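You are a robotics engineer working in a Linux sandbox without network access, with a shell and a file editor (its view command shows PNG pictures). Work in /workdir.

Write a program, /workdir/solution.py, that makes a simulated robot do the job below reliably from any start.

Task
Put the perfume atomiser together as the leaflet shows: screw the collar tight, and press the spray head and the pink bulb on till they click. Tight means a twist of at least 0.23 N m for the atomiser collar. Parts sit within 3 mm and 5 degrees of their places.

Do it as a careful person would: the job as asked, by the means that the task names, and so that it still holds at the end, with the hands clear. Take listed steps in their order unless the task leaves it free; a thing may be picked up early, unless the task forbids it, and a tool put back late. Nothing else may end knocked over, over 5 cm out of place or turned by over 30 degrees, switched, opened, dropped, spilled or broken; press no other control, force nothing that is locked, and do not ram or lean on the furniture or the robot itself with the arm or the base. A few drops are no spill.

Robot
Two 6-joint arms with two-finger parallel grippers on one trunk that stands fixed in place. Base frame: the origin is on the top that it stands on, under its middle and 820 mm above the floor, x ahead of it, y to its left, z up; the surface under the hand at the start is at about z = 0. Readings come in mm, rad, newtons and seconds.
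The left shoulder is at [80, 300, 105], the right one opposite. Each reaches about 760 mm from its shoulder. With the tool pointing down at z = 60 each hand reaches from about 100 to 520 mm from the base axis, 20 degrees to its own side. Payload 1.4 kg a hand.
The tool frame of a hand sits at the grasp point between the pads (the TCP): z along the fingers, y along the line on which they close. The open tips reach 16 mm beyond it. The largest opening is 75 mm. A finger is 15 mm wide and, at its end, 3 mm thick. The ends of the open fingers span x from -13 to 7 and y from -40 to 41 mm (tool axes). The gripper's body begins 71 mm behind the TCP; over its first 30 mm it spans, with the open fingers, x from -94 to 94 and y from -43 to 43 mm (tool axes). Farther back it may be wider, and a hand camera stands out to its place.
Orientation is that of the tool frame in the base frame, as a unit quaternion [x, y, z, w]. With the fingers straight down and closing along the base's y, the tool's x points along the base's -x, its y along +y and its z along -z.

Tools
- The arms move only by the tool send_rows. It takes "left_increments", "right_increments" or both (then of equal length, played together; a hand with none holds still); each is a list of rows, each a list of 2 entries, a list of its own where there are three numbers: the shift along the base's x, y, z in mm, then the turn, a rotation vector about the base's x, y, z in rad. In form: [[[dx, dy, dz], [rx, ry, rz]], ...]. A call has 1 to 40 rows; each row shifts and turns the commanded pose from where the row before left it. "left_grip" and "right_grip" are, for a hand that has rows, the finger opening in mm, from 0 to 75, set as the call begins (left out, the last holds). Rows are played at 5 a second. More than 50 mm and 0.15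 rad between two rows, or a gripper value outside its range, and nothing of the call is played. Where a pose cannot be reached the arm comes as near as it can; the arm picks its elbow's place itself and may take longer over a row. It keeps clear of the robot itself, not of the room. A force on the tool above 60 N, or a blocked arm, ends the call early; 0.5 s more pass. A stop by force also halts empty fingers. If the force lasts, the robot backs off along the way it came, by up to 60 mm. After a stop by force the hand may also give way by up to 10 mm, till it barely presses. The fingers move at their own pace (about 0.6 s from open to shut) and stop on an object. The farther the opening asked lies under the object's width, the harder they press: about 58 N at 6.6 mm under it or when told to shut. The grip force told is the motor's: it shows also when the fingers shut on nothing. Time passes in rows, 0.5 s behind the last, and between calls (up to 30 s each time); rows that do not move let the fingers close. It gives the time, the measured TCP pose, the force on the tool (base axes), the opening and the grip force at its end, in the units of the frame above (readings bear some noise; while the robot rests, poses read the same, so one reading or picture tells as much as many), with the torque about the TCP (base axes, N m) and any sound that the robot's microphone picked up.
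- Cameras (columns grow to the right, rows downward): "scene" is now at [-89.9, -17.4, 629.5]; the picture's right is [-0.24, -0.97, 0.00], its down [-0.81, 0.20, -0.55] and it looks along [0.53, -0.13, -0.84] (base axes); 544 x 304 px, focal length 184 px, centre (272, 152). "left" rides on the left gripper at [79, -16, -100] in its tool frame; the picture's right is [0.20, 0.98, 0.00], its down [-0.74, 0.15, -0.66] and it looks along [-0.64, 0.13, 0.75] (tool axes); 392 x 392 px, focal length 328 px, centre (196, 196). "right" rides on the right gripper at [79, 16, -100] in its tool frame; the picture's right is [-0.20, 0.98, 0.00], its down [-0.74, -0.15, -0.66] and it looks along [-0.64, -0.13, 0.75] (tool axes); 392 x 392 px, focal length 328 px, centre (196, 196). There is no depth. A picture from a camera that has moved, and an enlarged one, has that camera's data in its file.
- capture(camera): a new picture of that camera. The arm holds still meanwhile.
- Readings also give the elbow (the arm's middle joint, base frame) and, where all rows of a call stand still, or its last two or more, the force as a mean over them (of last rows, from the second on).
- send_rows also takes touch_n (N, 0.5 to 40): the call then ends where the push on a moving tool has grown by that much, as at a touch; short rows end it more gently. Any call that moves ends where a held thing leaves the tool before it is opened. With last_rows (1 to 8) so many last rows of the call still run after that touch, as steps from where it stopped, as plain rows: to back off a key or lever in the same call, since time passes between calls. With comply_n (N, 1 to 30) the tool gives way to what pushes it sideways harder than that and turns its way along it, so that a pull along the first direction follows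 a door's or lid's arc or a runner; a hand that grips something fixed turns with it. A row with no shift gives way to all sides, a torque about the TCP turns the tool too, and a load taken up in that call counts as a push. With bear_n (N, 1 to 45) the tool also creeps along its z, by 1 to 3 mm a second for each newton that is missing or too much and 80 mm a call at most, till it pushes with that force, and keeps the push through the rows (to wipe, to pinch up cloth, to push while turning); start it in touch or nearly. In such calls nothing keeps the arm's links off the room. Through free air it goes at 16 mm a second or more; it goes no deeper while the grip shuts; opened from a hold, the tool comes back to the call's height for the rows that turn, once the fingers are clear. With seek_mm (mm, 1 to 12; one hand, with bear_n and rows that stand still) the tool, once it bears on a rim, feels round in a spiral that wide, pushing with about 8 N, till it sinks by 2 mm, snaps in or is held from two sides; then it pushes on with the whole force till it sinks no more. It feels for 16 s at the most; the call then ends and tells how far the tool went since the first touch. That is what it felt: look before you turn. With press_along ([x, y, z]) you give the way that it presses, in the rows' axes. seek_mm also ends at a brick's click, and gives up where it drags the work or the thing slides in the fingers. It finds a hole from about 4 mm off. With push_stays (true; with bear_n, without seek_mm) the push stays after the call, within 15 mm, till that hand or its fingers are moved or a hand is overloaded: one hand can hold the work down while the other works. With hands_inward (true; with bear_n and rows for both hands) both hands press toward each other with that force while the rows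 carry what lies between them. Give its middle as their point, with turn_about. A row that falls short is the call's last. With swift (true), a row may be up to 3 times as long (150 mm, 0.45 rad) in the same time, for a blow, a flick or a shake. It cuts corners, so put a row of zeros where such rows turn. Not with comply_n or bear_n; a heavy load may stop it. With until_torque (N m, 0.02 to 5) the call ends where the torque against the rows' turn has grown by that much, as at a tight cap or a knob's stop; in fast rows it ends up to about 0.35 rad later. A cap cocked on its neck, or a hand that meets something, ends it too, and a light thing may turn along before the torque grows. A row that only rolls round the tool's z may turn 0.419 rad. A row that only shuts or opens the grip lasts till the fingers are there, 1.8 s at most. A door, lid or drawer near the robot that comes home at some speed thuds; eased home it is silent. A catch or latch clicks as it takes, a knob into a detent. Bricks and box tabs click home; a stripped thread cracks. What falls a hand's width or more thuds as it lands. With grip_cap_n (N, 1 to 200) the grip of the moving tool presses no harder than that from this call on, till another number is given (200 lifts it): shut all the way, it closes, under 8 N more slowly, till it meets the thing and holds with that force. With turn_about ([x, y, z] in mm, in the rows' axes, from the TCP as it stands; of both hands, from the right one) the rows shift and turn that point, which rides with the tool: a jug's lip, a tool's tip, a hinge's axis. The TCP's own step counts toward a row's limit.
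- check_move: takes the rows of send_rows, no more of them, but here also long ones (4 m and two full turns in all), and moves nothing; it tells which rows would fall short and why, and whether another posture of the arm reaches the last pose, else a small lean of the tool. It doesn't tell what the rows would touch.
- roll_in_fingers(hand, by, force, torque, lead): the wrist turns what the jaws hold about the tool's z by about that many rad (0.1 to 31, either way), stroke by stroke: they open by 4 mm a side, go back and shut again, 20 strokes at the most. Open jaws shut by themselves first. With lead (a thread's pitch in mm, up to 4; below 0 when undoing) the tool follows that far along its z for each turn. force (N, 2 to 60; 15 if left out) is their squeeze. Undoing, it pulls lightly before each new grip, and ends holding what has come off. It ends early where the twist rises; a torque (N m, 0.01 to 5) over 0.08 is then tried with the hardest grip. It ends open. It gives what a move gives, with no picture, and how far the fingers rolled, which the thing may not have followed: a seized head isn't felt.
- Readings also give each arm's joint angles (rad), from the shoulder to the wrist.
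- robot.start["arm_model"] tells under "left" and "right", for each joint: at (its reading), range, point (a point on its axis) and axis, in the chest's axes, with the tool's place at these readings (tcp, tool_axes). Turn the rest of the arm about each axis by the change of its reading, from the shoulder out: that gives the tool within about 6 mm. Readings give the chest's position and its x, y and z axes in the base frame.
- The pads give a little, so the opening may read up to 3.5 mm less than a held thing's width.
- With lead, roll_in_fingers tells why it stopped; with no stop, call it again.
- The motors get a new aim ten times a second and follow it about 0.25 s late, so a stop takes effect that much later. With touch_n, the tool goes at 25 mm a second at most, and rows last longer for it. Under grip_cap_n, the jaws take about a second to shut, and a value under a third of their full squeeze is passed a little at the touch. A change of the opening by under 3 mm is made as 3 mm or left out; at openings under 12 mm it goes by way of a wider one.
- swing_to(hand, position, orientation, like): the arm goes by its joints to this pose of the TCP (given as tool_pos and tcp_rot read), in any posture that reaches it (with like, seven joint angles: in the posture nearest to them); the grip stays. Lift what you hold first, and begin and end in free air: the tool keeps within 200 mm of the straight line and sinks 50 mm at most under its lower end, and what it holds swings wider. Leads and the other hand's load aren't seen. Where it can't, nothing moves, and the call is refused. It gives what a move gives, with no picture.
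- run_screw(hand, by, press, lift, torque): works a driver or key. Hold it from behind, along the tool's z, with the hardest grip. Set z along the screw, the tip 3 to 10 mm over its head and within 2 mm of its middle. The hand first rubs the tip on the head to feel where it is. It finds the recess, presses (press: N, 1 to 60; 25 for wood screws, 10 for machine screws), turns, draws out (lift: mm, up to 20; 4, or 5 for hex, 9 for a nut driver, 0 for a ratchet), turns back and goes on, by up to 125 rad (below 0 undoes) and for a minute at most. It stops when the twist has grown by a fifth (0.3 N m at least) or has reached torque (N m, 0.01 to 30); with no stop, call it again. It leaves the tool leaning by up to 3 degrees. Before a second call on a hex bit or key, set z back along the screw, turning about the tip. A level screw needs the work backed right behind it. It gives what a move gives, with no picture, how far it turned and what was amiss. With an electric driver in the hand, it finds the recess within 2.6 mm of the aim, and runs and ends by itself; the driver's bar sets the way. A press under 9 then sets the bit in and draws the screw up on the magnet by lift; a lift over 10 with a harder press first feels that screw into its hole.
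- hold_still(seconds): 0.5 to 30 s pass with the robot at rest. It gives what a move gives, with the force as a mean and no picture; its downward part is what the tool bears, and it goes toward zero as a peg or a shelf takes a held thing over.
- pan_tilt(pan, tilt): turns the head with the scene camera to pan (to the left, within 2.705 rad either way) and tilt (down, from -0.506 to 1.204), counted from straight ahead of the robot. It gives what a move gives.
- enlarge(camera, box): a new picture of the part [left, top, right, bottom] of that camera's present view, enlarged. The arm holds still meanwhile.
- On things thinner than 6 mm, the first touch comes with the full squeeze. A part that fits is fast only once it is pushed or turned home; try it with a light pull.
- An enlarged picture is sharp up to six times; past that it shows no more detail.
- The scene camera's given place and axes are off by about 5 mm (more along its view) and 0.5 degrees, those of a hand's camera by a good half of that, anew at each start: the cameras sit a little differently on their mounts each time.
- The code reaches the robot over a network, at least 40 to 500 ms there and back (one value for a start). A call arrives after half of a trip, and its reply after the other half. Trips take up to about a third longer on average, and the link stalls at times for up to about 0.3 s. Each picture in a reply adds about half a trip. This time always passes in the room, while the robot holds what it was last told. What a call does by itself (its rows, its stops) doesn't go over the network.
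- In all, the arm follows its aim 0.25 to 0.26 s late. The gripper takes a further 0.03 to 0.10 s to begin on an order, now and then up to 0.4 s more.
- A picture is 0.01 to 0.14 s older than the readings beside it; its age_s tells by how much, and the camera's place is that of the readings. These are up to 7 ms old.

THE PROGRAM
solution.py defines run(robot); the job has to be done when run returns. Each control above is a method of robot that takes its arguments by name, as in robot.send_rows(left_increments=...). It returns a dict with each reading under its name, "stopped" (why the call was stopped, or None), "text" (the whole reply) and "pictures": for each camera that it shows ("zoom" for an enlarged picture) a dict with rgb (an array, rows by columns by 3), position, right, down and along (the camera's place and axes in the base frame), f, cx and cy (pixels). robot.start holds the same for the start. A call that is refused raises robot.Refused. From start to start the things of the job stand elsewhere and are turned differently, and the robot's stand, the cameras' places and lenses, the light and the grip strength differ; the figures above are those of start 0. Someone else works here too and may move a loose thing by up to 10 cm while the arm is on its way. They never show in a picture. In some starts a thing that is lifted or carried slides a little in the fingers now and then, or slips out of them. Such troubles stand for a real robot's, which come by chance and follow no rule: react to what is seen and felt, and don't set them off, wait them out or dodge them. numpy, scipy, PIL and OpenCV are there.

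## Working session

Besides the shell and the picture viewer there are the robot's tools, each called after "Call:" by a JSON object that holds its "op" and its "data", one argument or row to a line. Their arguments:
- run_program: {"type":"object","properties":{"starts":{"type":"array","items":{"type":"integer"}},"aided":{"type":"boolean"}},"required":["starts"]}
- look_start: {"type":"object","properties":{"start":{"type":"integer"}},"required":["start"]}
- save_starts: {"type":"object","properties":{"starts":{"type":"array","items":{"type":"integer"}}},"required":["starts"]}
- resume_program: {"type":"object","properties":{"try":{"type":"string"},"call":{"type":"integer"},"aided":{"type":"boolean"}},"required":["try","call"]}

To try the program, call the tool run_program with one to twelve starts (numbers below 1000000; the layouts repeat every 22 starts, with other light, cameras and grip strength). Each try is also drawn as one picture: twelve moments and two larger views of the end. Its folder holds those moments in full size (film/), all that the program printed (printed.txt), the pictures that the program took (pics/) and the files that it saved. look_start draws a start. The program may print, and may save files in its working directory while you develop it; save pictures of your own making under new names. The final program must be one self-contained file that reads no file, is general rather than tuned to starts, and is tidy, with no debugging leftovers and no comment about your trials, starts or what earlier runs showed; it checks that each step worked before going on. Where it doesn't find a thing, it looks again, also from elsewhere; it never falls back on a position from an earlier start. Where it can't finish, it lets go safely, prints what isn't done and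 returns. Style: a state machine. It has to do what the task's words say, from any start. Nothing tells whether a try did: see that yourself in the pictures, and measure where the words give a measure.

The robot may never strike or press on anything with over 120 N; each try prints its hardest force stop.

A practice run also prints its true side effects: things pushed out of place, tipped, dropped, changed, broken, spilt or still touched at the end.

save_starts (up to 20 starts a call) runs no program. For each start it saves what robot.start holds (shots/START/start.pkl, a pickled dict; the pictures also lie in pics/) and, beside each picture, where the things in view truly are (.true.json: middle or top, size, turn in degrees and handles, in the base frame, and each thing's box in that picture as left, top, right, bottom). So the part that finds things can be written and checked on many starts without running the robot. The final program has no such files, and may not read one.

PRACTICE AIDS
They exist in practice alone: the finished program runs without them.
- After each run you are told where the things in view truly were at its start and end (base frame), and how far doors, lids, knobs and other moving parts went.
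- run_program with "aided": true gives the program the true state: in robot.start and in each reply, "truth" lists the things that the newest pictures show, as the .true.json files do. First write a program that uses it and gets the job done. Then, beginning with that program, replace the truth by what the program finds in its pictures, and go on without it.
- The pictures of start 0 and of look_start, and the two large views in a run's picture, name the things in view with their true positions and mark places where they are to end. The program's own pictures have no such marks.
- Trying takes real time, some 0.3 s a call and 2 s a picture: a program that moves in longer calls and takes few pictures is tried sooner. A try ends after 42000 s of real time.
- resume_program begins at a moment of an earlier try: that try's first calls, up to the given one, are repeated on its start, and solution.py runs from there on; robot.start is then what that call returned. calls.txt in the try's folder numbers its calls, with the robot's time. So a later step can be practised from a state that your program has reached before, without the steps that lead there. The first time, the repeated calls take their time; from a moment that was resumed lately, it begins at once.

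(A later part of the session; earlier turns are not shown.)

```bash
cd /workdir && cat src/c_shot.py src/d_board.py src/f_kit.py
```

```text
# ---------------------------------------------------------------- pictures

MAT_COLOUR = np.array([68.0, 92.0, 108.0], np.float32)
FINGER = np.array([[4, 0, 16], [-5, 0, 16], [4, 3, 16], [-5, 3, 16],
                   [6, 0, 0], [6, 5.5, 0], [-13, 0, 0], [-13, 5.5, 0],
                   [8, 0, -68], [8, 19, -48], [8, 21, -68], [-58, 0, -56], [-58, 21, -56]], float)
RAIL = np.array([[x, y, z] for x in (-94, 9) for y in (-58, 58) for z in (-66, -90)], float)


def camera_as_read(picture):
    axes = np.array([picture["right"], picture["down"], picture["along"]], float).T
    return np.array(picture["position"], float), Rotation.from_matrix(axes).as_matrix()


def sample(image, pixels):
    """Bilinear values of an image at pixel coordinates of any shape."""
    flat = np.asarray(pixels, np.float32).reshape(-1, 2) - 0.5
    count = len(flat)
    grid = np.resize(flat, (max(1, -(-count // 1024)) * 1024, 2)).reshape(-1, 1024, 2)
    values = cv2.remap(image, grid, None, cv2.INTER_LINEAR, borderMode=cv2.BORDER_REPLICATE)
    return values.reshape((-1,) + image.shape[2:])[:count].reshape(pixels.shape[:-1] + image.shape[2:])


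def blur(image, sigma):
    return cv2.GaussianBlur(image, (0, 0), sigma)


def fill_hull(mask, pixels):
    cv2.fillConvexPoly(mask, cv2.convexHull(np.clip(pixels, -5000, 5000).astype(np.int32)), 1)


class Shot:
    """A picture of the hand camera with the true pose of the camera and of the tool."""

    def __init__(self, arm, picture):
        self.rgb = np.asarray(picture["rgb"], np.float32)
        self.f, self.centre = picture["f"], np.array([picture["cx"], picture["cy"]], float)
        self.size = np.array(self.rgb.shape[1::-1])
        self.q, self.opening = arm.q.copy(), arm.opening
        p, R = arm.pose_as_read
        place, axes = camera_as_read(picture)
        self.read_place, self.read_axes = R.T @ (place - p), R.T @ axes
        self.locate(arm)

    def locate(self, arm):
        self.tcp, self.tool = arm.pose_at(self.q)
        self.place = self.tcp + self.tool @ (self.read_place + self.read_axes @ arm.mount_shift)
        self.axes = self.tool @ self.read_axes @ rot(arm.mount_turn)
        self.cache = {}

    def project(self, points):
        local = (points - self.place) @ self.axes
        return local[..., :2] / np.maximum(local[..., 2:], 1.0) * self.f + self.centre

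    def rays(self, pixels):
        flat = (np.asarray(pixels, float) - self.centre) / self.f
        return unit(np.concatenate([flat, np.ones_like(flat[..., :1])], -1)) @ self.axes.T

    def on_level(self, pixels, z):
        """Where the rays through pixels meet the level z."""
        rays = self.rays(pixels)
        return self.place + rays * (z - self.place[2]) / np.minimum(rays[..., 2:], -1e-3)

    def from_tool(self, points):
        return self.tcp + points @ self.tool.T

    def finger(self, side, points=FINGER):
        """Points of one finger in the room."""
        return self.from_tool((points + [0, self.opening / 2, 0]) * [1, side, 1])

    def pixels_per_mm(self, point):
        return self.f / norm(point - self.place)

    def hand_mask(self):
        """The pixels that the gripper covers."""
        if "hand" not in self.cache:
            mask = np.zeros(self.rgb.shape[:2], np.uint8)
            for side in (-1, 1):
                fill_hull(mask, self.project(self.finger(side, FINGER[:8])))
                fill_hull(mask, self.project(self.finger(side, FINGER[4:])))
            fill_hull(mask, self.project(self.from_tool(RAIL)))
            self.cache["hand"] = cv2.dilate(mask, np.ones((2 * int(self.f / 250) + 3,) * 2, np.uint8))
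        return self.cache["hand"]

    def behind_fingers(self, points):
        """Which points of the room the gripper hides."""
        eye, local = (self.place - self.tcp) @ self.tool, (points - self.tcp) @ self.tool
        between = np.abs(local[:, 1]) < self.opening / 2 + 2
        open_sight = between & (abs(eye[1]) < self.opening / 2) & (local[:, 2] > -55)
        return (sample(self.hand_mask(), self.project(points)) > 0) & ~open_sight & (local[:, 0] < 8)


# ------------------------------------------------------ board and calibration

MAT_HALF = np.array([184.6, 88.85])
BOARD_HALF, BOARD_THICK = np.array([190.0, 95.0]), 8.0


def mat_gain(shots):
    """Colour gains that give the board's blue mat its nominal colour."""
    pixels = np.vstack([blur(s.rgb, 2)[::3, ::3][s.hand_mask()[::3, ::3] == 0] for s in shots]) + 3
    red, green, blue = pixels.T
    pixels = pixels[(red < 150) & (green > 45) & (blue > 0.8 * green) & (green > 0.85 * red)]
    if len(pixels) < 500:
        raise Trouble("the parts board is not in view")
    cold = np.log(pixels[:, 1] * pixels[:, 2] / pixels[:, 0] ** 2)
    return (MAT_COLOUR / np.median(pixels[cold > np.percentile(cold, 70) - 0.2], 0)).astype(np.float32)


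def mat_mask(shot, gain):
    """The pixels that have the mat's colour."""
    if "mat" not in shot.cache:
        red, green, blue = cv2.split(blur(shot.rgb * gain, 0.9) + 3)
        mask = (blue > 1.22 * red) & (blue > 0.95 * green) & (green > 1.08 * red) & (green < 215)
        shot.cache["mat"] = cv2.morphologyEx(mask.astype(np.uint8), cv2.MORPH_OPEN, np.ones((3, 3)))
    return shot.cache["mat"]


def mat_borders(shot, gain):
    """Straight stretches of the mat's border as pairs of pixels, the mat lying to their left in the room."""
    mask = mat_mask(shot, gain) & (1 - shot.hand_mask())
    contours = cv2.findContours(mask, cv2.RETR_EXTERNAL, cv2.CHAIN_APPROX_NONE)[0]
    largest = max([cv2.contourArea(c) for c in contours], default=0)
    if largest < 3000:
        return []
    whole = np.vstack([c[:, 0] for c in contours if cv2.contourArea(c) > 0.15 * largest]) + 0.5
    soft = blur(mask.astype(np.float32), 2.5)
    normals = -unit(sample(cv2.merge([cv2.Sobel(soft, -1, 1, 0), cv2.Sobel(soft, -1, 0, 1)]), whole))
    image = blur(shot.rgb * gain, 0.8)
    beyond = sample(image, whole + 3.5 * normals)
    keep = ((beyond[:, 0] > 1.4 * beyond[:, 2]) & (sample(shot.hand_mask(), whole + 3.5 * normals) == 0)
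            & (whole.min(1) > 4) & ((shot.size - whole).min(1) > 4))
    points, normals = whole[keep], normals[keep]
    steps = np.arange(-3, 4.6, 0.25)
    warmth = sample(image[..., 0] - image[..., 2], points[:, None] + steps[:, None] * normals[:, None])
    rise = np.clip(np.diff(warmth, axis=1), 0, None) ** 3
    points = points + normals * (rise @ (steps[1:] - 0.125) / (rise.sum(1) + 1e-9))[:, None]
    borders = []
    while len(points) > 30:
        best = np.zeros(len(points), bool)
        for i in range(0, len(points), 6):
            middle, normal = points[i], normals[i]
            for band in (2.5, 1.5, 0.8):
                on = (np.abs((points - middle) @ normal) < band) & (normals @ normal > 0.9)
                if on.sum() < 10:
                    break
                middle = points[on].mean(0)
                across = np.linalg.svd(points[on] - middle, full_matrices=False)[2][1]
                normal = across * np.sign(across @ normal)
            if on.sum() > best.sum():
                best, line = on, (middle, normal)
        if best.sum() < 32:
            break
        middle, normal = line
        along = np.array([normal[1], -normal[0]])
        ends = np.percentile((points[best] - middle) @ along, [8, 92])
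        if ((whole - middle) @ normal).max() < 4:
            borders.append(middle + 0.75 * normal + ends[:, None] * along)
        points, normals = points[~best], normals[~best]
    return borders


class Board:
    """The parts board: middle of its mat, heading of its long side, and the scale of the kit."""

    def __init__(self, middle, yaw, scale):
        self.middle, self.yaw, self.scale = np.asarray(middle, float), yaw, scale

    def point(self, u, v, z=0.0):
        return self.middle + self.scale * rot_z(self.yaw) @ [u, v, z]

    def local(self, points):
        return (points - self.middle) @ rot_z(self.yaw) / self.scale

    def corners(self):
        return np.array([self.point(*(MAT_HALF * s), -0.9) for s in ((1, -1), (1, 1), (-1, 1), (-1, -1))])

    def side_of(self, shot, border):
        """Index of the corner at which the side that a border belongs to begins, and their angle."""
        a, b = shot.on_level(border, self.middle[2])
        quarters = (heading(b - a) - self.yaw) / (np.pi / 2) - 1
        return int(np.round(quarters)) % 4, abs(quarters - np.round(quarters)) * np.pi / 2


def rough_board(shots, gain):
    """The board from pictures of a camera that is not yet calibrated."""
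    pieces = [s.on_level(b, 0.0) for s in shots for b in mat_borders(s, gain)]
    pieces = np.array([p for p in pieces if norm(p[:, :2] - SHOULDERS["right"][:2]).max() < 750]).reshape(-1, 2, 3)
    if len(pieces) < 3:
        raise Trouble("the parts board is not in view")
    spans = pieces[:, 1] - pieces[:, 0]
    lengths, headings = norm(spans), np.arctan2(spans[:, 1], spans[:, 0])
    yaw = np.angle(lengths @ np.exp(4j * headings)) / 4 - np.pi / 2
    quarters = (headings - yaw) / (np.pi / 2) - 1
    sides = np.where(np.abs(quarters - np.round(quarters)) < 0.2, np.round(quarters) % 4, -1)
    local = pieces.mean(1) @ rot_z(yaw)
    middle = np.zeros(3)
    for axis in (0, 1):
        guesses = [np.median(local[sides == side, axis]) - sign * MAT_HALF[axis]
                   for side, sign in ((axis, 1), (axis + 2, -1)) if (sides == side).any()]
        if not guesses or np.ptp(guesses) > 120:
            raise Trouble("the parts board is not wholly in view")
        middle[axis] = np.mean(guesses)
    return Board(rot_z(yaw) @ middle, yaw, 1.0)


def calibrate(arm, board, views, marks, board_known=False):
    """Fits joint offsets, camera mount and the board (or the shoulder, if that is known) to pictures of the board.

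    views holds (shot, borders); marks holds (shot, point on the board, its pixel, its distance in kit units).
    Returns the board and the misfit in pixels.
    """
    shots = [view[0] for view in views] + [mark[0] for mark in marks]
    lines = [(shot, border, board.side_of(shot, border)) for shot, borders in views for border in borders]
    lines = [(shot, border, side) for shot, border, (side, angle) in lines if angle < 0.25]
    if len({side for _, _, side in lines}) < (2 if board_known else 4):
        raise Trouble("too few sides of the parts board were seen")
    spread = np.r_[0.003, [0.015] * 2, [0.05] * 3, 2, 2, 4, [0.005] * 3, 0, 0, 0, 100, 100, 15, 0.3, 0.06]
    if board_known:
        spread[0], spread[12:15], spread[15:] = 0.02, (20, 20, 6), 0
    prior = np.r_[np.zeros(12), SHOULDERS[arm.name], board.middle, board.yaw, board.scale]
    if not board_known:
        prior[17], prior[19] = 0.0, 1.0

    def adopt(x):
        values = prior + x * spread
        arm.offsets, arm.mount_shift, arm.mount_turn, arm.shoulder = np.split(values[:15], [6, 9, 12])
        for shot in shots:
            shot.locate(arm)
        return Board(values[15:18], values[18], values[19])

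    def misfit(x):
        trial = adopt(x)
        corners = trial.corners()
        errors = []
        for shot, border, side in lines:
            plane = unit(np.cross(corners[side] - shot.place, corners[(side + 1) % 4] - shot.place))
            errors.extend(shot.rays(border) @ plane * arm.focal)
        for shot, local, pixel, distance in marks:
            point = trial.point(*local)
            errors.extend((shot.project(point) - pixel) * arm.focal / shot.f)
            errors.append(100 * (norm(point - shot.place) / trial.scale / distance - 1))
        return np.array(errors)

    def cost(x, knee):
        errors = misfit(x)
        return np.r_[np.sign(errors) * knee * np.sqrt(np.log1p((errors / knee) ** 2)) / 0.4, x]

    x = np.zeros(len(prior))
    for knee in (8.0, 2.0, 0.8):
        x = least_squares(cost, x, max_nfev=15, args=(knee,)).x
    return adopt(x), float(np.percentile(np.abs(misfit(x)), 75))


# --------------------------------------------------------------------- kit

NECK_TOP, FLANGE_TOP, STEM_TOP, TUBE_END = 78.8, 2.0, 26.0, -58.0
RING_TOP, COLLAR_TOP, HEAD_DECK, SPIGOT_TOP, BULB_MIDDLE, BULB_TOP = 4.0, 19.1, 19.2, 31.2, 32.3, 54.8
SHAPES = {
    "flacon": [Lathe([(9.4, 61.8, 1), (9.4, NECK_TOP, 1)], holes=[(6.1, NECK_TOP)])],
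    "tube": [Lathe([(8.95, 0, 1), (8.95, FLANGE_TOP, 1), (3.97, FLANGE_TOP + 0.01, 0), (3.97, 23, 0),
                    (2.9, STEM_TOP, 1)])],
    "ring": [Lathe([(9.0, 0, 1), (9.0, RING_TOP, 1)], holes=[(4.5, RING_TOP)])],
    "collar": [Lathe([(16.1, 0, 1), (16.1, COLLAR_TOP, 1)], holes=[(4.7, COLLAR_TOP)])],
    "head": [Lathe([(8.9, 0, 1), (8.9, HEAD_DECK, 1), (4.0, HEAD_DECK + 0.01, 0), (4.0, 29, 0), (2.9, SPIGOT_TOP, 1)]),
             Lathe([(2.5, 7, 0), (2.5, 16, 0), (1.3, 22.2, 0)], (0, 0, 16.3), rot_x(np.pi / 2 - 0.03))],
    "bulb": [Lathe([(8.05, 0, 1), (8.05, 12, 0)]),
             Lathe([(19.2 * np.cos(t), BULB_MIDDLE + 22.3 * np.sin(t), 0) for t in np.linspace(-1.2, 1.43, 16)],
                   holes=[(2.45, 54.5)])],
}
PEDESTAL = Lathe([(6.6, -10, 1), (6.6, 0, 0)])
STANDS = {
    "tube": ((-84.8, 25.2, 62.5), [Lathe([(10.95, -62.5, 1), (10.95, 0, 1)])]),
    "ring": ((-85.0, -30.0, 10.0), [PEDESTAL, Lathe([(3.85, 0, 0), (3.85, 6.4, 0), (2.8, 9, 1)])]),
    "head": ((80.75, -31.4, 10.0), [PEDESTAL]),
    "bulb": ((148.5, -4.5, 10.0), [PEDESTAL]),
}
```

```bash
cd /workdir && cat src/e_shape.py src/g_room.py src/h_survey.py src/j_job.py src/log.py
```

```text
# ------------------------------------------------------------------ shapes

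class Lathe:
    """A solid of revolution. Each profile row holds radius, height, and whether that rim shows as an edge."""

    def __init__(self, profile, origin=(0, 0, 0), axes=np.eye(3), holes=(), flanks=True):
        self.radii, self.heights, marks = np.array(profile, float).T
        self.rims = [(r, z) for r, z, mark in zip(self.radii, self.heights, marks) if mark] + list(holes)
        self.origin, self.axes, self.flanks = np.array(origin, float), axes, flanks

    def covers(self, points):
        x, y, z = np.moveaxis((points - self.origin) @ self.axes, -1, 0)
        radius = np.interp(z, self.heights, self.radii)
        return (np.hypot(x, y) < radius - 0.12) & (z > self.heights[0] + 0.05) & (z < self.heights[-1] - 0.05)

    def edges(self, eye, spacing):
        """Points and directions of the rims and of the outline as seen from the eye."""
        eye = (eye - self.origin) @ self.axes
        points, directions = [np.zeros((0, 3))], [np.zeros((0, 3))]
        for r, z in self.rims:
            a = np.linspace(0, 2 * np.pi, int(6 * r / spacing) + 6, endpoint=False)
            points.append(np.c_[r * np.cos(a), r * np.sin(a), np.full_like(a, z)])
            directions.append(np.c_[-np.sin(a), np.cos(a), 0 * a])
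        for r0, r1, z0, z1 in zip(self.radii, self.radii[1:], self.heights, self.heights[1:]):
            if not self.flanks or z1 - z0 < 0.5:
                continue
            cosine = (r0 + (r1 - r0) * (eye[2] - z0) / (z1 - z0)) / max(norm(eye[:2]), 1e-6)
            count = int(np.hypot(r1 - r0, z1 - z0) / spacing + 0.7)
            for a in heading(eye) + np.arccos(np.clip(cosine, -1, 1)) * np.array([1, -1]) if abs(cosine) < 1 else ():
                start, end = rot_z(a) @ [r0, 0, z0], rot_z(a) @ [r1, 0, z1]
                points.append(start + (end - start) * (np.arange(count)[:, None] + 0.5) / max(count, 1))
                directions.append(np.tile(unit(end - start), (count, 1)))
        return self.origin + np.vstack(points) @ self.axes.T, np.vstack(directions) @ self.axes.T


class Thing:
    """A part: its shape, the kit's scale, and the pose of its foot."""

    def __init__(self, shape, scale, p, R=np.eye(3)):
        self.shape, self.scale, self.p, self.R = shape, scale, np.array(p, float), R

    @property
    def axis(self):
        return self.R[:, 2]

    def point(self, height):
        return self.p + self.axis * height * self.scale

    def posed(self, p, R=None):
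        return Thing(self.shape, self.scale, p, self.R if R is None else R)

    def changed(self, step):
        return self.posed(self.p + step[:3], rot(step[3:]) @ self.R)

    def leeway(self, shift, turn=0.0, axes=np.eye(3), about=None):
        """The steps of one standard deviation each by which the pose may be off, as columns."""
        lever = np.zeros(3) if about is None else self.p - about
        shifts, turns = axes * np.maximum(shift, 1e-3), axes * np.maximum(turn, 1e-5)
        return np.block([[shifts, np.cross(turns.T, lever).T], [np.zeros((3, 3)), turns]])

    def to_room(self, points):
        return self.p + self.scale * points @ self.R.T

    def bounds(self):
        """Corners of boxes round the thing."""
        return self.to_room(np.array([lathe.origin + lathe.axes @ [x * lathe.radii.max(), y * lathe.radii.max(), z]
                                      for lathe in self.shape for x, y in ((1, 0), (0, 1), (-1, 0), (0, -1))
                                      for z in lathe.heights[[0, -1]]]))

    def hides(self, points, eye):
        """Which points of the room this thing hides from the eye."""
        points, eye = (points - self.p) @ self.R / self.scale, (eye - self.p) @ self.R / self.scale
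        way = points[:, None] + unit(eye - points)[:, None] * np.geomspace(0.4, 90, 40)[:, None]
        return np.any([lathe.covers(way).any(1) for lathe in self.shape], axis=0)

    def edges(self, shot, others=(), spacing=0.8):
        """Points and directions, in the room, of the edges that show in a picture."""
        eye = (shot.place - self.p) @ self.R / self.scale
        pieces = [lathe.edges(eye, max(spacing, 2.5 / shot.pixels_per_mm(self.p))) for lathe in self.shape]
        points = self.to_room(np.vstack([piece[0] for piece in pieces]))
        directions = np.vstack([piece[1] for piece in pieces]) @ self.R.T
        pixels = shot.project(points)
        shows = (pixels.min(1) > 3) & ((shot.size - pixels).min(1) > 3) & ~shot.behind_fingers(points)
        for thing in (self, *others):
            shows &= ~thing.hides(points, shot.place)
        return points[shows], directions[shows]


# ------------------------------------------------------------ edge matching

def gradients(shot, sigma):
    """The picture's structure as three channels (xx, xy, yy), with strong edges levelled off."""
    if sigma not in shot.cache:
        image = blur(np.log(shot.rgb + 20), sigma)
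        gx, gy = cv2.Sobel(image, -1, 1, 0) / 8, cv2.Sobel(image, -1, 0, 1) / 8
        tensor = cv2.merge([(gx * gx).sum(2), (gx * gy).sum(2), (gy * gy).sum(2)])
        power = tensor[..., 0] + tensor[..., 2]
        shot.cache[sigma] = tensor / (power + (0.035 / sigma) ** 2 + 3 * np.median(power))[..., None]
    return shot.cache[sigma]


def normals_of(shot, points, directions):
    along = unit(shot.project(points + 0.1 * directions) - shot.project(points))
    return np.stack([-along[..., 1], along[..., 0]], -1)


def edge_score(shot, pixels, normals, sigma):
    """How clearly the picture has an edge across each normal: near 1 if so, near 0 or below if not."""
    xx, xy, yy = np.moveaxis(sample(gradients(shot, sigma), pixels), -1, 0)
    nx, ny = normals[..., 0], normals[..., 1]
    inside = (pixels.min(-1) > 0) & ((shot.size - pixels).min(-1) > 0)
    return ((xx - yy) * (nx * nx - ny * ny) + 4 * xy * nx * ny) * inside


def grid(reach, step, axes=np.eye(3)[:2]):
    """Shifts that fill a disc."""
    steps = np.arange(-int(reach / step), int(reach / step) + 1) * step
    return np.array([[a, b] for a in steps for b in steps if np.hypot(a, b) <= reach]) @ axes


def shift_scores(thing, shots, shifts, step, others=()):
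    """How well the thing's edges match the pictures at each shift."""
    total = np.zeros(len(shifts))
    for shot in shots:
        points, directions = thing.edges(shot, others, 1.5)
        sigma = max(1.0, round(0.45 * step * shot.pixels_per_mm(thing.p)))
        pixels = shot.project(points + shifts[:, None])
        total += edge_score(shot, pixels, normals_of(shot, points, directions), sigma).sum(1) / (len(points) + 10)
    return total / len(shots)


def best_shift(thing, shots, reach, step=0.4, others=(), axes=np.eye(3)[:2]):
    """The thing shifted to where its edges match the pictures best."""
    shifts = grid(reach, step, axes)
    return thing.posed(thing.p + shifts[shift_scores(thing, shots, shifts, step, others).argmax()])


def edge_offsets(shot, pixels, normals, reach):
    """For each pixel, how far along its normal the most fitting edge lies, and how clear that edge is."""
    if "soft" not in shot.cache:
        shot.cache["soft"] = blur(np.sqrt(shot.rgb + 5), 1.0)
    steps = np.arange(-np.ceil(reach) - 1, np.ceil(reach) + 1.1, 0.5)
    line = pixels[:, None] + steps[:, None] * normals[:, None]
    side = normals[:, None, ::-1] * [1.5, -1.5]
    colours = sum(sample(shot.cache["soft"], line + k * side) for k in (-1, 0, 1)) / 3
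    slope, steps = norm(colours[:, 2:] - colours[:, :-2]), steps[1:-1]
    peak = (slope[:, 1:-1] >= slope[:, :-2]) & (slope[:, 1:-1] > slope[:, 2:])
    clear = slope[:, 1:-1] ** 2 / (slope[:, 1:-1] ** 2 + 0.2 ** 2) * peak
    clear *= np.clip(edge_score(shot, line[:, 2:-2], normals[:, None], 1.0) * 2, 0, 1)
    best = (clear * np.exp(-0.7 * (steps[1:-1] / reach) ** 2)).argmax(1)
    rows = np.arange(len(best))
    before, at, after = slope[rows, best], slope[rows, best + 1], slope[rows, best + 2]
    return steps[best + 1] + 0.25 * (after - before) / np.maximum(2 * at - before - after, 1e-3), clear[rows, best]


def refine(thing, leeway, shots, start, others=()):
    """Fits the pose of a thing to the edges in pictures. Returns it with the share of its edges that were found."""
    now = start
    belief = np.linalg.inv(leeway @ leeway.T)
    for reach in (1.2, 0.9, 0.6, 0.5, 0.4, 0.4):
        matrix, pull = belief.copy(), belief @ np.r_[thing.p - now.p, rot_vector(thing.R @ now.R.T)]
        found = []
        for shot in shots:
            points, directions = now.edges(shot, others)
            if len(points) < 8:
                continue
            zoom = shot.pixels_per_mm(now.p)
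            pixels, normals = shot.project(points), normals_of(shot, points, directions)
            offsets, clear = edge_offsets(shot, pixels, normals, max(2.0, reach * zoom))
            motions = [e + 0 * points for e in np.eye(3)] + [np.cross(e, points - now.p) for e in np.eye(3)]
            rows = np.array([((shot.project(points + 1e-3 * m) - pixels) * normals).sum(1) for m in motions]).T / 1e-3
            noise = 0.5 + 0.2 * reach * zoom
            trust = clear / (1 + (offsets / noise) ** 2) / noise ** 2 * min(1.0, 25 / len(points))
            matrix += rows.T @ (rows * trust[:, None])
            pull += rows.T @ (offsets * trust)
            found.append(np.mean((clear > 0.3) & (np.abs(offsets) < 0.7 + 0.2 * zoom)))
        now = now.changed(np.linalg.solve(matrix, pull))
    return now, float(np.mean(found or [0.0]))


# ------------------------------------------------------------ room and paths

FINGER_BALLS = np.array([
    (x, thick / 2, z, thick / 2)
    for z, back, front, thick in ((14.5, -4, 3, 3), (8, -7, 3, 4.5), (0, -11, 3, 6), (-12, -19, 2, 9),
                                  (-24, -28, 1, 13), (-36, -38, 0, 17), (-48, -50, -2, 21), (-60, -72, -3, 24))
    for x in np.linspace(back, front, int((front - back) / max(0.7 * thick, 5)) + 2)])
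BODY_BALLS = np.array(
    [(x, y, -80, 12) for x in np.linspace(-83, -1, 6) for y in np.linspace(-33, 33, 5)]
    + [(-44, 0, -110, 34), (-44, 0, -135, 34), (-44, 0, -166, 46), (-44, 0, -230, 60), (88, 18, -110, 17)]
    + [(x, 3 + x / 6, -120 + x / 9, 7) for x in range(-10, 75, 10)])


def hand_balls(arm, p, R, opening):
    """Centres and radii of balls that fill the gripper and its camera."""
    finger = FINGER_BALLS + [0, opening / 2, 0, 0]
    balls = np.vstack([finger, finger * [1, -1, 1, 1], BODY_BALLS * [1, np.sign(arm.camera_place[1]), 1, 1]])
    return p + balls[:, :3] @ R.T, balls[:, 3]


class Room:
    """What a hand has to keep clear of: upright posts on the board, the clutter round it, and the robot."""

    CLUTTER_TOP = 120.0
    ROBOT = [(SHOULDERS["right"], 88.0, 260.0), (SHOULDERS["left"], 88.0, 260.0), (np.zeros(2), 80.0, 700.0)]

    def __init__(self, arms):
        self.arms = arms
        self.board = None
        self.posts = {}

    def gaps(self, points, posts):
        """Distance of each point to the nearest of the posts or to the clutter."""
        x, y, z = points.T
        gap = z - self.CLUTTER_TOP
        if self.board:
            u, v, _ = self.board.local(points).T * self.board.scale
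            half = BOARD_HALF * self.board.scale
            gap = np.maximum(gap, np.minimum(half[1] + 42 - v, half[0] + 100 - np.abs(u)))
        for middle, radius, top in posts:
            gap = np.minimum(gap, np.maximum(np.hypot(x - middle[0], y - middle[1]) - radius, z - top))
        return gap

    def clearance(self, arm, p, R, opening, without=()):
        """How near a hand at this pose comes to anything but what is named."""
        centres, radii = hand_balls(arm, p, R, opening)
        posts = [post for name, post in self.posts.items() if name not in without]
        gaps = self.gaps(centres, posts + ([] if "robot" in without else self.ROBOT))
        for other in self.arms:
            if other is not arm and other.name not in without and norm(other.pose[0] - p) < 400:
                there, sizes = hand_balls(other, *other.pose, other.opening)
                gaps = np.minimum(gaps, (cdist(centres, there) - sizes).min(1) - 15)
        return (gaps - radii).min()


def nearest_reachable(arm, p, R, margin=0.05):
    """Joint angles for a pose, with the fingers swung outward as far as the wrist's stop demands."""
    axis = rot_z(arm.outward(p))[:, 1]
    for tilt in np.arange(0, 0.9, 0.03):
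        q = arm.joints_for(p, rot(-axis * tilt) @ R)
        if q[3] < JOINT_HIGH[3] - margin:
            break
    return q


def travel(arm, room, p, R, load=0.0):
    """Goes up, across above everything, and down to a pose; a held thing hangs `load` below the TCP."""
    p0, R0 = arm.aimed_pose
    goal = arm.joints_for(p, R)
    if joint_margin(goal) < 0:
        raise Trouble("a pose is out of reach")
    posts = list(room.posts.values())

    def column(q, foot, frame, level):
        heights = np.linspace(foot[2], level, max(0, int(np.ceil((level - foot[2]) / 20))) + 1)[1:]
        return [q] + [nearest_reachable(arm, np.r_[foot[:2], z], frame) for z in heights]

    lowest = max([top for _, _, top in posts], default=0) + max(16, load) + 12
    for level in np.arange(lowest, 300, 10.0):
        rise, sink = column(arm.aim, p0, R0, level), column(goal, p, R, level)[::-1]
        if np.isnan(rise + sink).any():
            break
        across = arm.arc(rise[-1], sink[0], 0.5)
        if all(room.clearance(arm, *arm.pose_at(q), arm.opening, ["robot"]) > 8 for q in across):
            stops = rise + sink
            return arm.run([q for a, b in zip(stops, stops[1:]) for q in arm.arc(a, b)])
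    raise Trouble("no free way for the hand")


def viewpoints(arm, room, target, bearing, nearest=140, least_tilt=0.0):
    """Free poses of the TCP from which the camera sees a point, the nearest and best turned first."""
    place, axes = arm.camera_in_tool()
    poses = []
    for turn in (0, 0.25, -0.25, 0.5, -0.5, 0.9, -0.9):
        for tilt in least_tilt + np.array([0.0, 0.15, 0.3, 0.45]):
            R = rot(-rot_z(arm.outward(target))[:, 1] * tilt) @ tool_frame(bearing + turn)
            for distance in range(nearest, nearest + 180, 20):
                for row in (0.0, -0.17, -0.33):
                    p = target - R @ (place + distance * axes @ [0, np.sin(row), np.cos(row)])
                    poses.append((distance + 110 * abs(turn) + 30 * tilt + 40 * row, p, R))
    for _, p, R in sorted(poses, key=lambda pose: pose[0]):
        if joint_margin(arm.joints_for(p, R)) > 0.04 and room.clearance(arm, p, R, arm.opening) > 10:
            yield p, R


# ------------------------------------------------------------------ survey

SURVEY = np.array([[-0.4, -0.25, 1.75, 1.45, 1.3, 1.8], [-0.05, -0.65, 1.7, 1.4, 1.3, 1.85],
                   [0.4, -0.55, 1.65, 1.45, 1.0, 1.8], [0.4, -0.45, 1.65, 1.35, 1.05, 1.65],
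                   [0.35, -0.4, 1.85, 1.35, 0.8, 1.85], [-0.3, -0.2, 1.55, 1.45, 1.5, 1.85]])
POSTURE_LOW = np.array([-0.9, -0.7, 1.2, 0.7, 1.15, -1.7])
POSTURE_HIGH = np.array([1.3, 0.5, 2.3, 1.5, 2.0, 1.7])


def free_postures(arm, room, count=4000):
    """Joint angles, spread over the work space, at which the hand is clear of everything."""
    postures = np.random.default_rng(0).uniform(POSTURE_LOW, POSTURE_HIGH, (count, 6))
    poses = [arm.pose_at(q) for q in postures]
    return [(q, pose) for q, pose in zip(postures, poses)
            if 150 < pose[0][2] < 240 and room.clearance(arm, *pose, 75.0) > 18]


def in_clear_view(arm, points, pose):
    """Which points show in the part of the picture that the fingers leave free."""
    u, v = (arm.pixel_of(points, pose) / arm.picture_size).T
    return (np.abs(u - 0.5) < 0.46) & (v > 0.04) & (v < 0.56)


def border_postures(arm, board, candidates, count):
    """Postures as unlike each other as can be that show a corner of the mat, every corner in turn."""
    corners = board.corners()
    showing = []
    for i, corner in enumerate(corners):
        arms = corner + 70 * unit(corners[[i - 1, (i + 1) % 4]] - corner)
        showing.append([q for q, pose in candidates if in_clear_view(arm, np.vstack([corner, arms]), pose).all()])
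    chosen = []
    for postures in [np.array(found) for found in showing if found] * count:
        taken = np.array(chosen + list(SURVEY[:3]))
        chosen.append(postures[norm((postures[:, None] - taken) * [0.5, 1, 1, 2, 2, 1]).min(1).argmax()])
    return sorted(chosen[:count], key=lambda q: -q[5])


# --------------------------------------------------------------------- job

POSTS = {"tube": (12, 89), "ring": (10, 19), "head": (10, 42), "bulb": (20, 65)}
MIDDLES = {"flacon": 72.0, "tube": 8.0, "ring": 3.0, "collar": 12.0, "head": 16.0, "bulb": 28.0}


class Job:

    def __init__(self, robot):
        self.robot = robot
        self.arm, self.left = Arm(robot, "right"), Arm(robot, "left")
        self.room = Room([self.arm, self.left])
        self.board, self.gain = None, None
        self.things = {}
        self.held = None

    # ------------------------------------------------------------ looking

    def on_stand(self, name):
        place, stand = STANDS[name]
        return Thing(SHAPES[name] + stand, self.board.scale, self.board.point(*place), rot_z(self.board.yaw))

    def go_and_look(self, thing, height, bearing):
        """A close picture of a thing from about the given bearing."""
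        for pose in viewpoints(self.arm, self.room, thing.point(height), bearing):
            travel(self.arm, self.room, *pose)
            return self.arm.shoot_at(thing.bounds()[thing.bounds()[:, 2] > thing.point(height)[2] - 30], 1.3)
        raise Trouble("no place to look from")

    def survey(self):
        arm, room, shots = self.arm, self.room, []
        for q in SURVEY:
            travel(arm, room, *arm.pose_at(q))
            shots.append(arm.shoot())
            if len(shots) >= 3:
                try:
                    self.gain = mat_gain(shots)
                    self.board = rough_board(shots, self.gain)
                    break
                except Trouble:
                    continue
        for q in border_postures(arm, self.board, free_postures(arm, room), 7):
            travel(arm, room, *arm.pose_at(q))
            shots.append(arm.shoot())
        self.views = [(shot, mat_borders(shot, self.gain)) for shot in shots]
        self.board, misfit = calibrate(arm, self.board, self.views, [])
        say('cal1', self.board.middle, np.degrees(self.board.yaw), '%.3f' % self.board.scale, misfit, arm.offsets * 1e3, arm.mount_shift)  #D

    def fine_tune(self):
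        self.room.board = self.board
        self.room.posts = {"all": (self.board.middle, 400.0, self.board.point(0, 0, 92)[2])}
        marks = []
        for name, turns in (("head", (-0.9, 0.9)), ("ring", (1.0, -1.0)), ("tube", (-0.9, 0.9))):
            thing = self.on_stand(name)
            for turn in turns:
                shot = self.go_and_look(thing, MIDDLES[name], self.arm.outward(thing.p) + turn)
                fitted, share = refine(thing, thing.leeway(5.0), [shot], best_shift(thing, [shot], 6))
                say('mark', name, share, fitted.p - thing.p)  #D
                if share > 0.55:
                    point = fitted.point(MIDDLES[name])
                    marks.append((shot, np.add(STANDS[name][0], UP * MIDDLES[name]), shot.project(point),
                                  norm(point - shot.place) / thing.scale))
        self.board, misfit = calibrate(self.arm, self.board, self.views, marks)
        say('cal2', self.board.middle, np.degrees(self.board.yaw), '%.3f' % self.board.scale, misfit, self.arm.offsets * 1e3, self.arm.mount_shift)  #D


import pickle, traceback
np.set_printoptions(precision=2, suppress=True, linewidth=170)
class Rec:
    def __init__(s, robot):
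        s._r = robot; s.start = robot.start; s.Refused = robot.Refused; s.log = [('start', {}, robot.start)]
    def __getattr__(s, name):
        f = getattr(s._r, name)
        def g(**k):
            r = f(**k); s.log.append((name, k, r)); return r
        return g
LOG = []; KEEP = {}; REC = []
def say(*a):
    LOG.append('[%d] ' % (len(REC[0].log) - 1) + ' '.join(('%.2f' % x if isinstance(x, (float, np.floating)) else str(x)) for x in a))
TAG = ['']
_shoot = Arm.shoot
def _logged(arm, *a, **k):
    s = _shoot(arm, *a, **k); s.call = len(REC[0].log) - 1
    KEEP.setdefault('shots', {})[s.call] = dict(side=arm.side.copy(), tag=TAG[0], cal=(arm.offsets, arm.mount_shift, arm.mount_turn), shoulder=arm.shoulder)
    return s
Arm.shoot = _logged
def truth_now():
    T = {}
    for e in REC[0].log:
        for t in e[2].get('truth', None) or []: T[t['name']] = t
    return T
def run(robot):
    rec = Rec(robot); REC.append(rec)
    try: dev(rec)
    except BaseException:
        say(traceback.format_exc()); print(traceback.format_exc()[-600:])
    pickle.dump((rec.log, KEEP), open('log.pkl', 'wb'))
    open('say.txt', 'w').write('\n'.join(LOG) + '\n')
```

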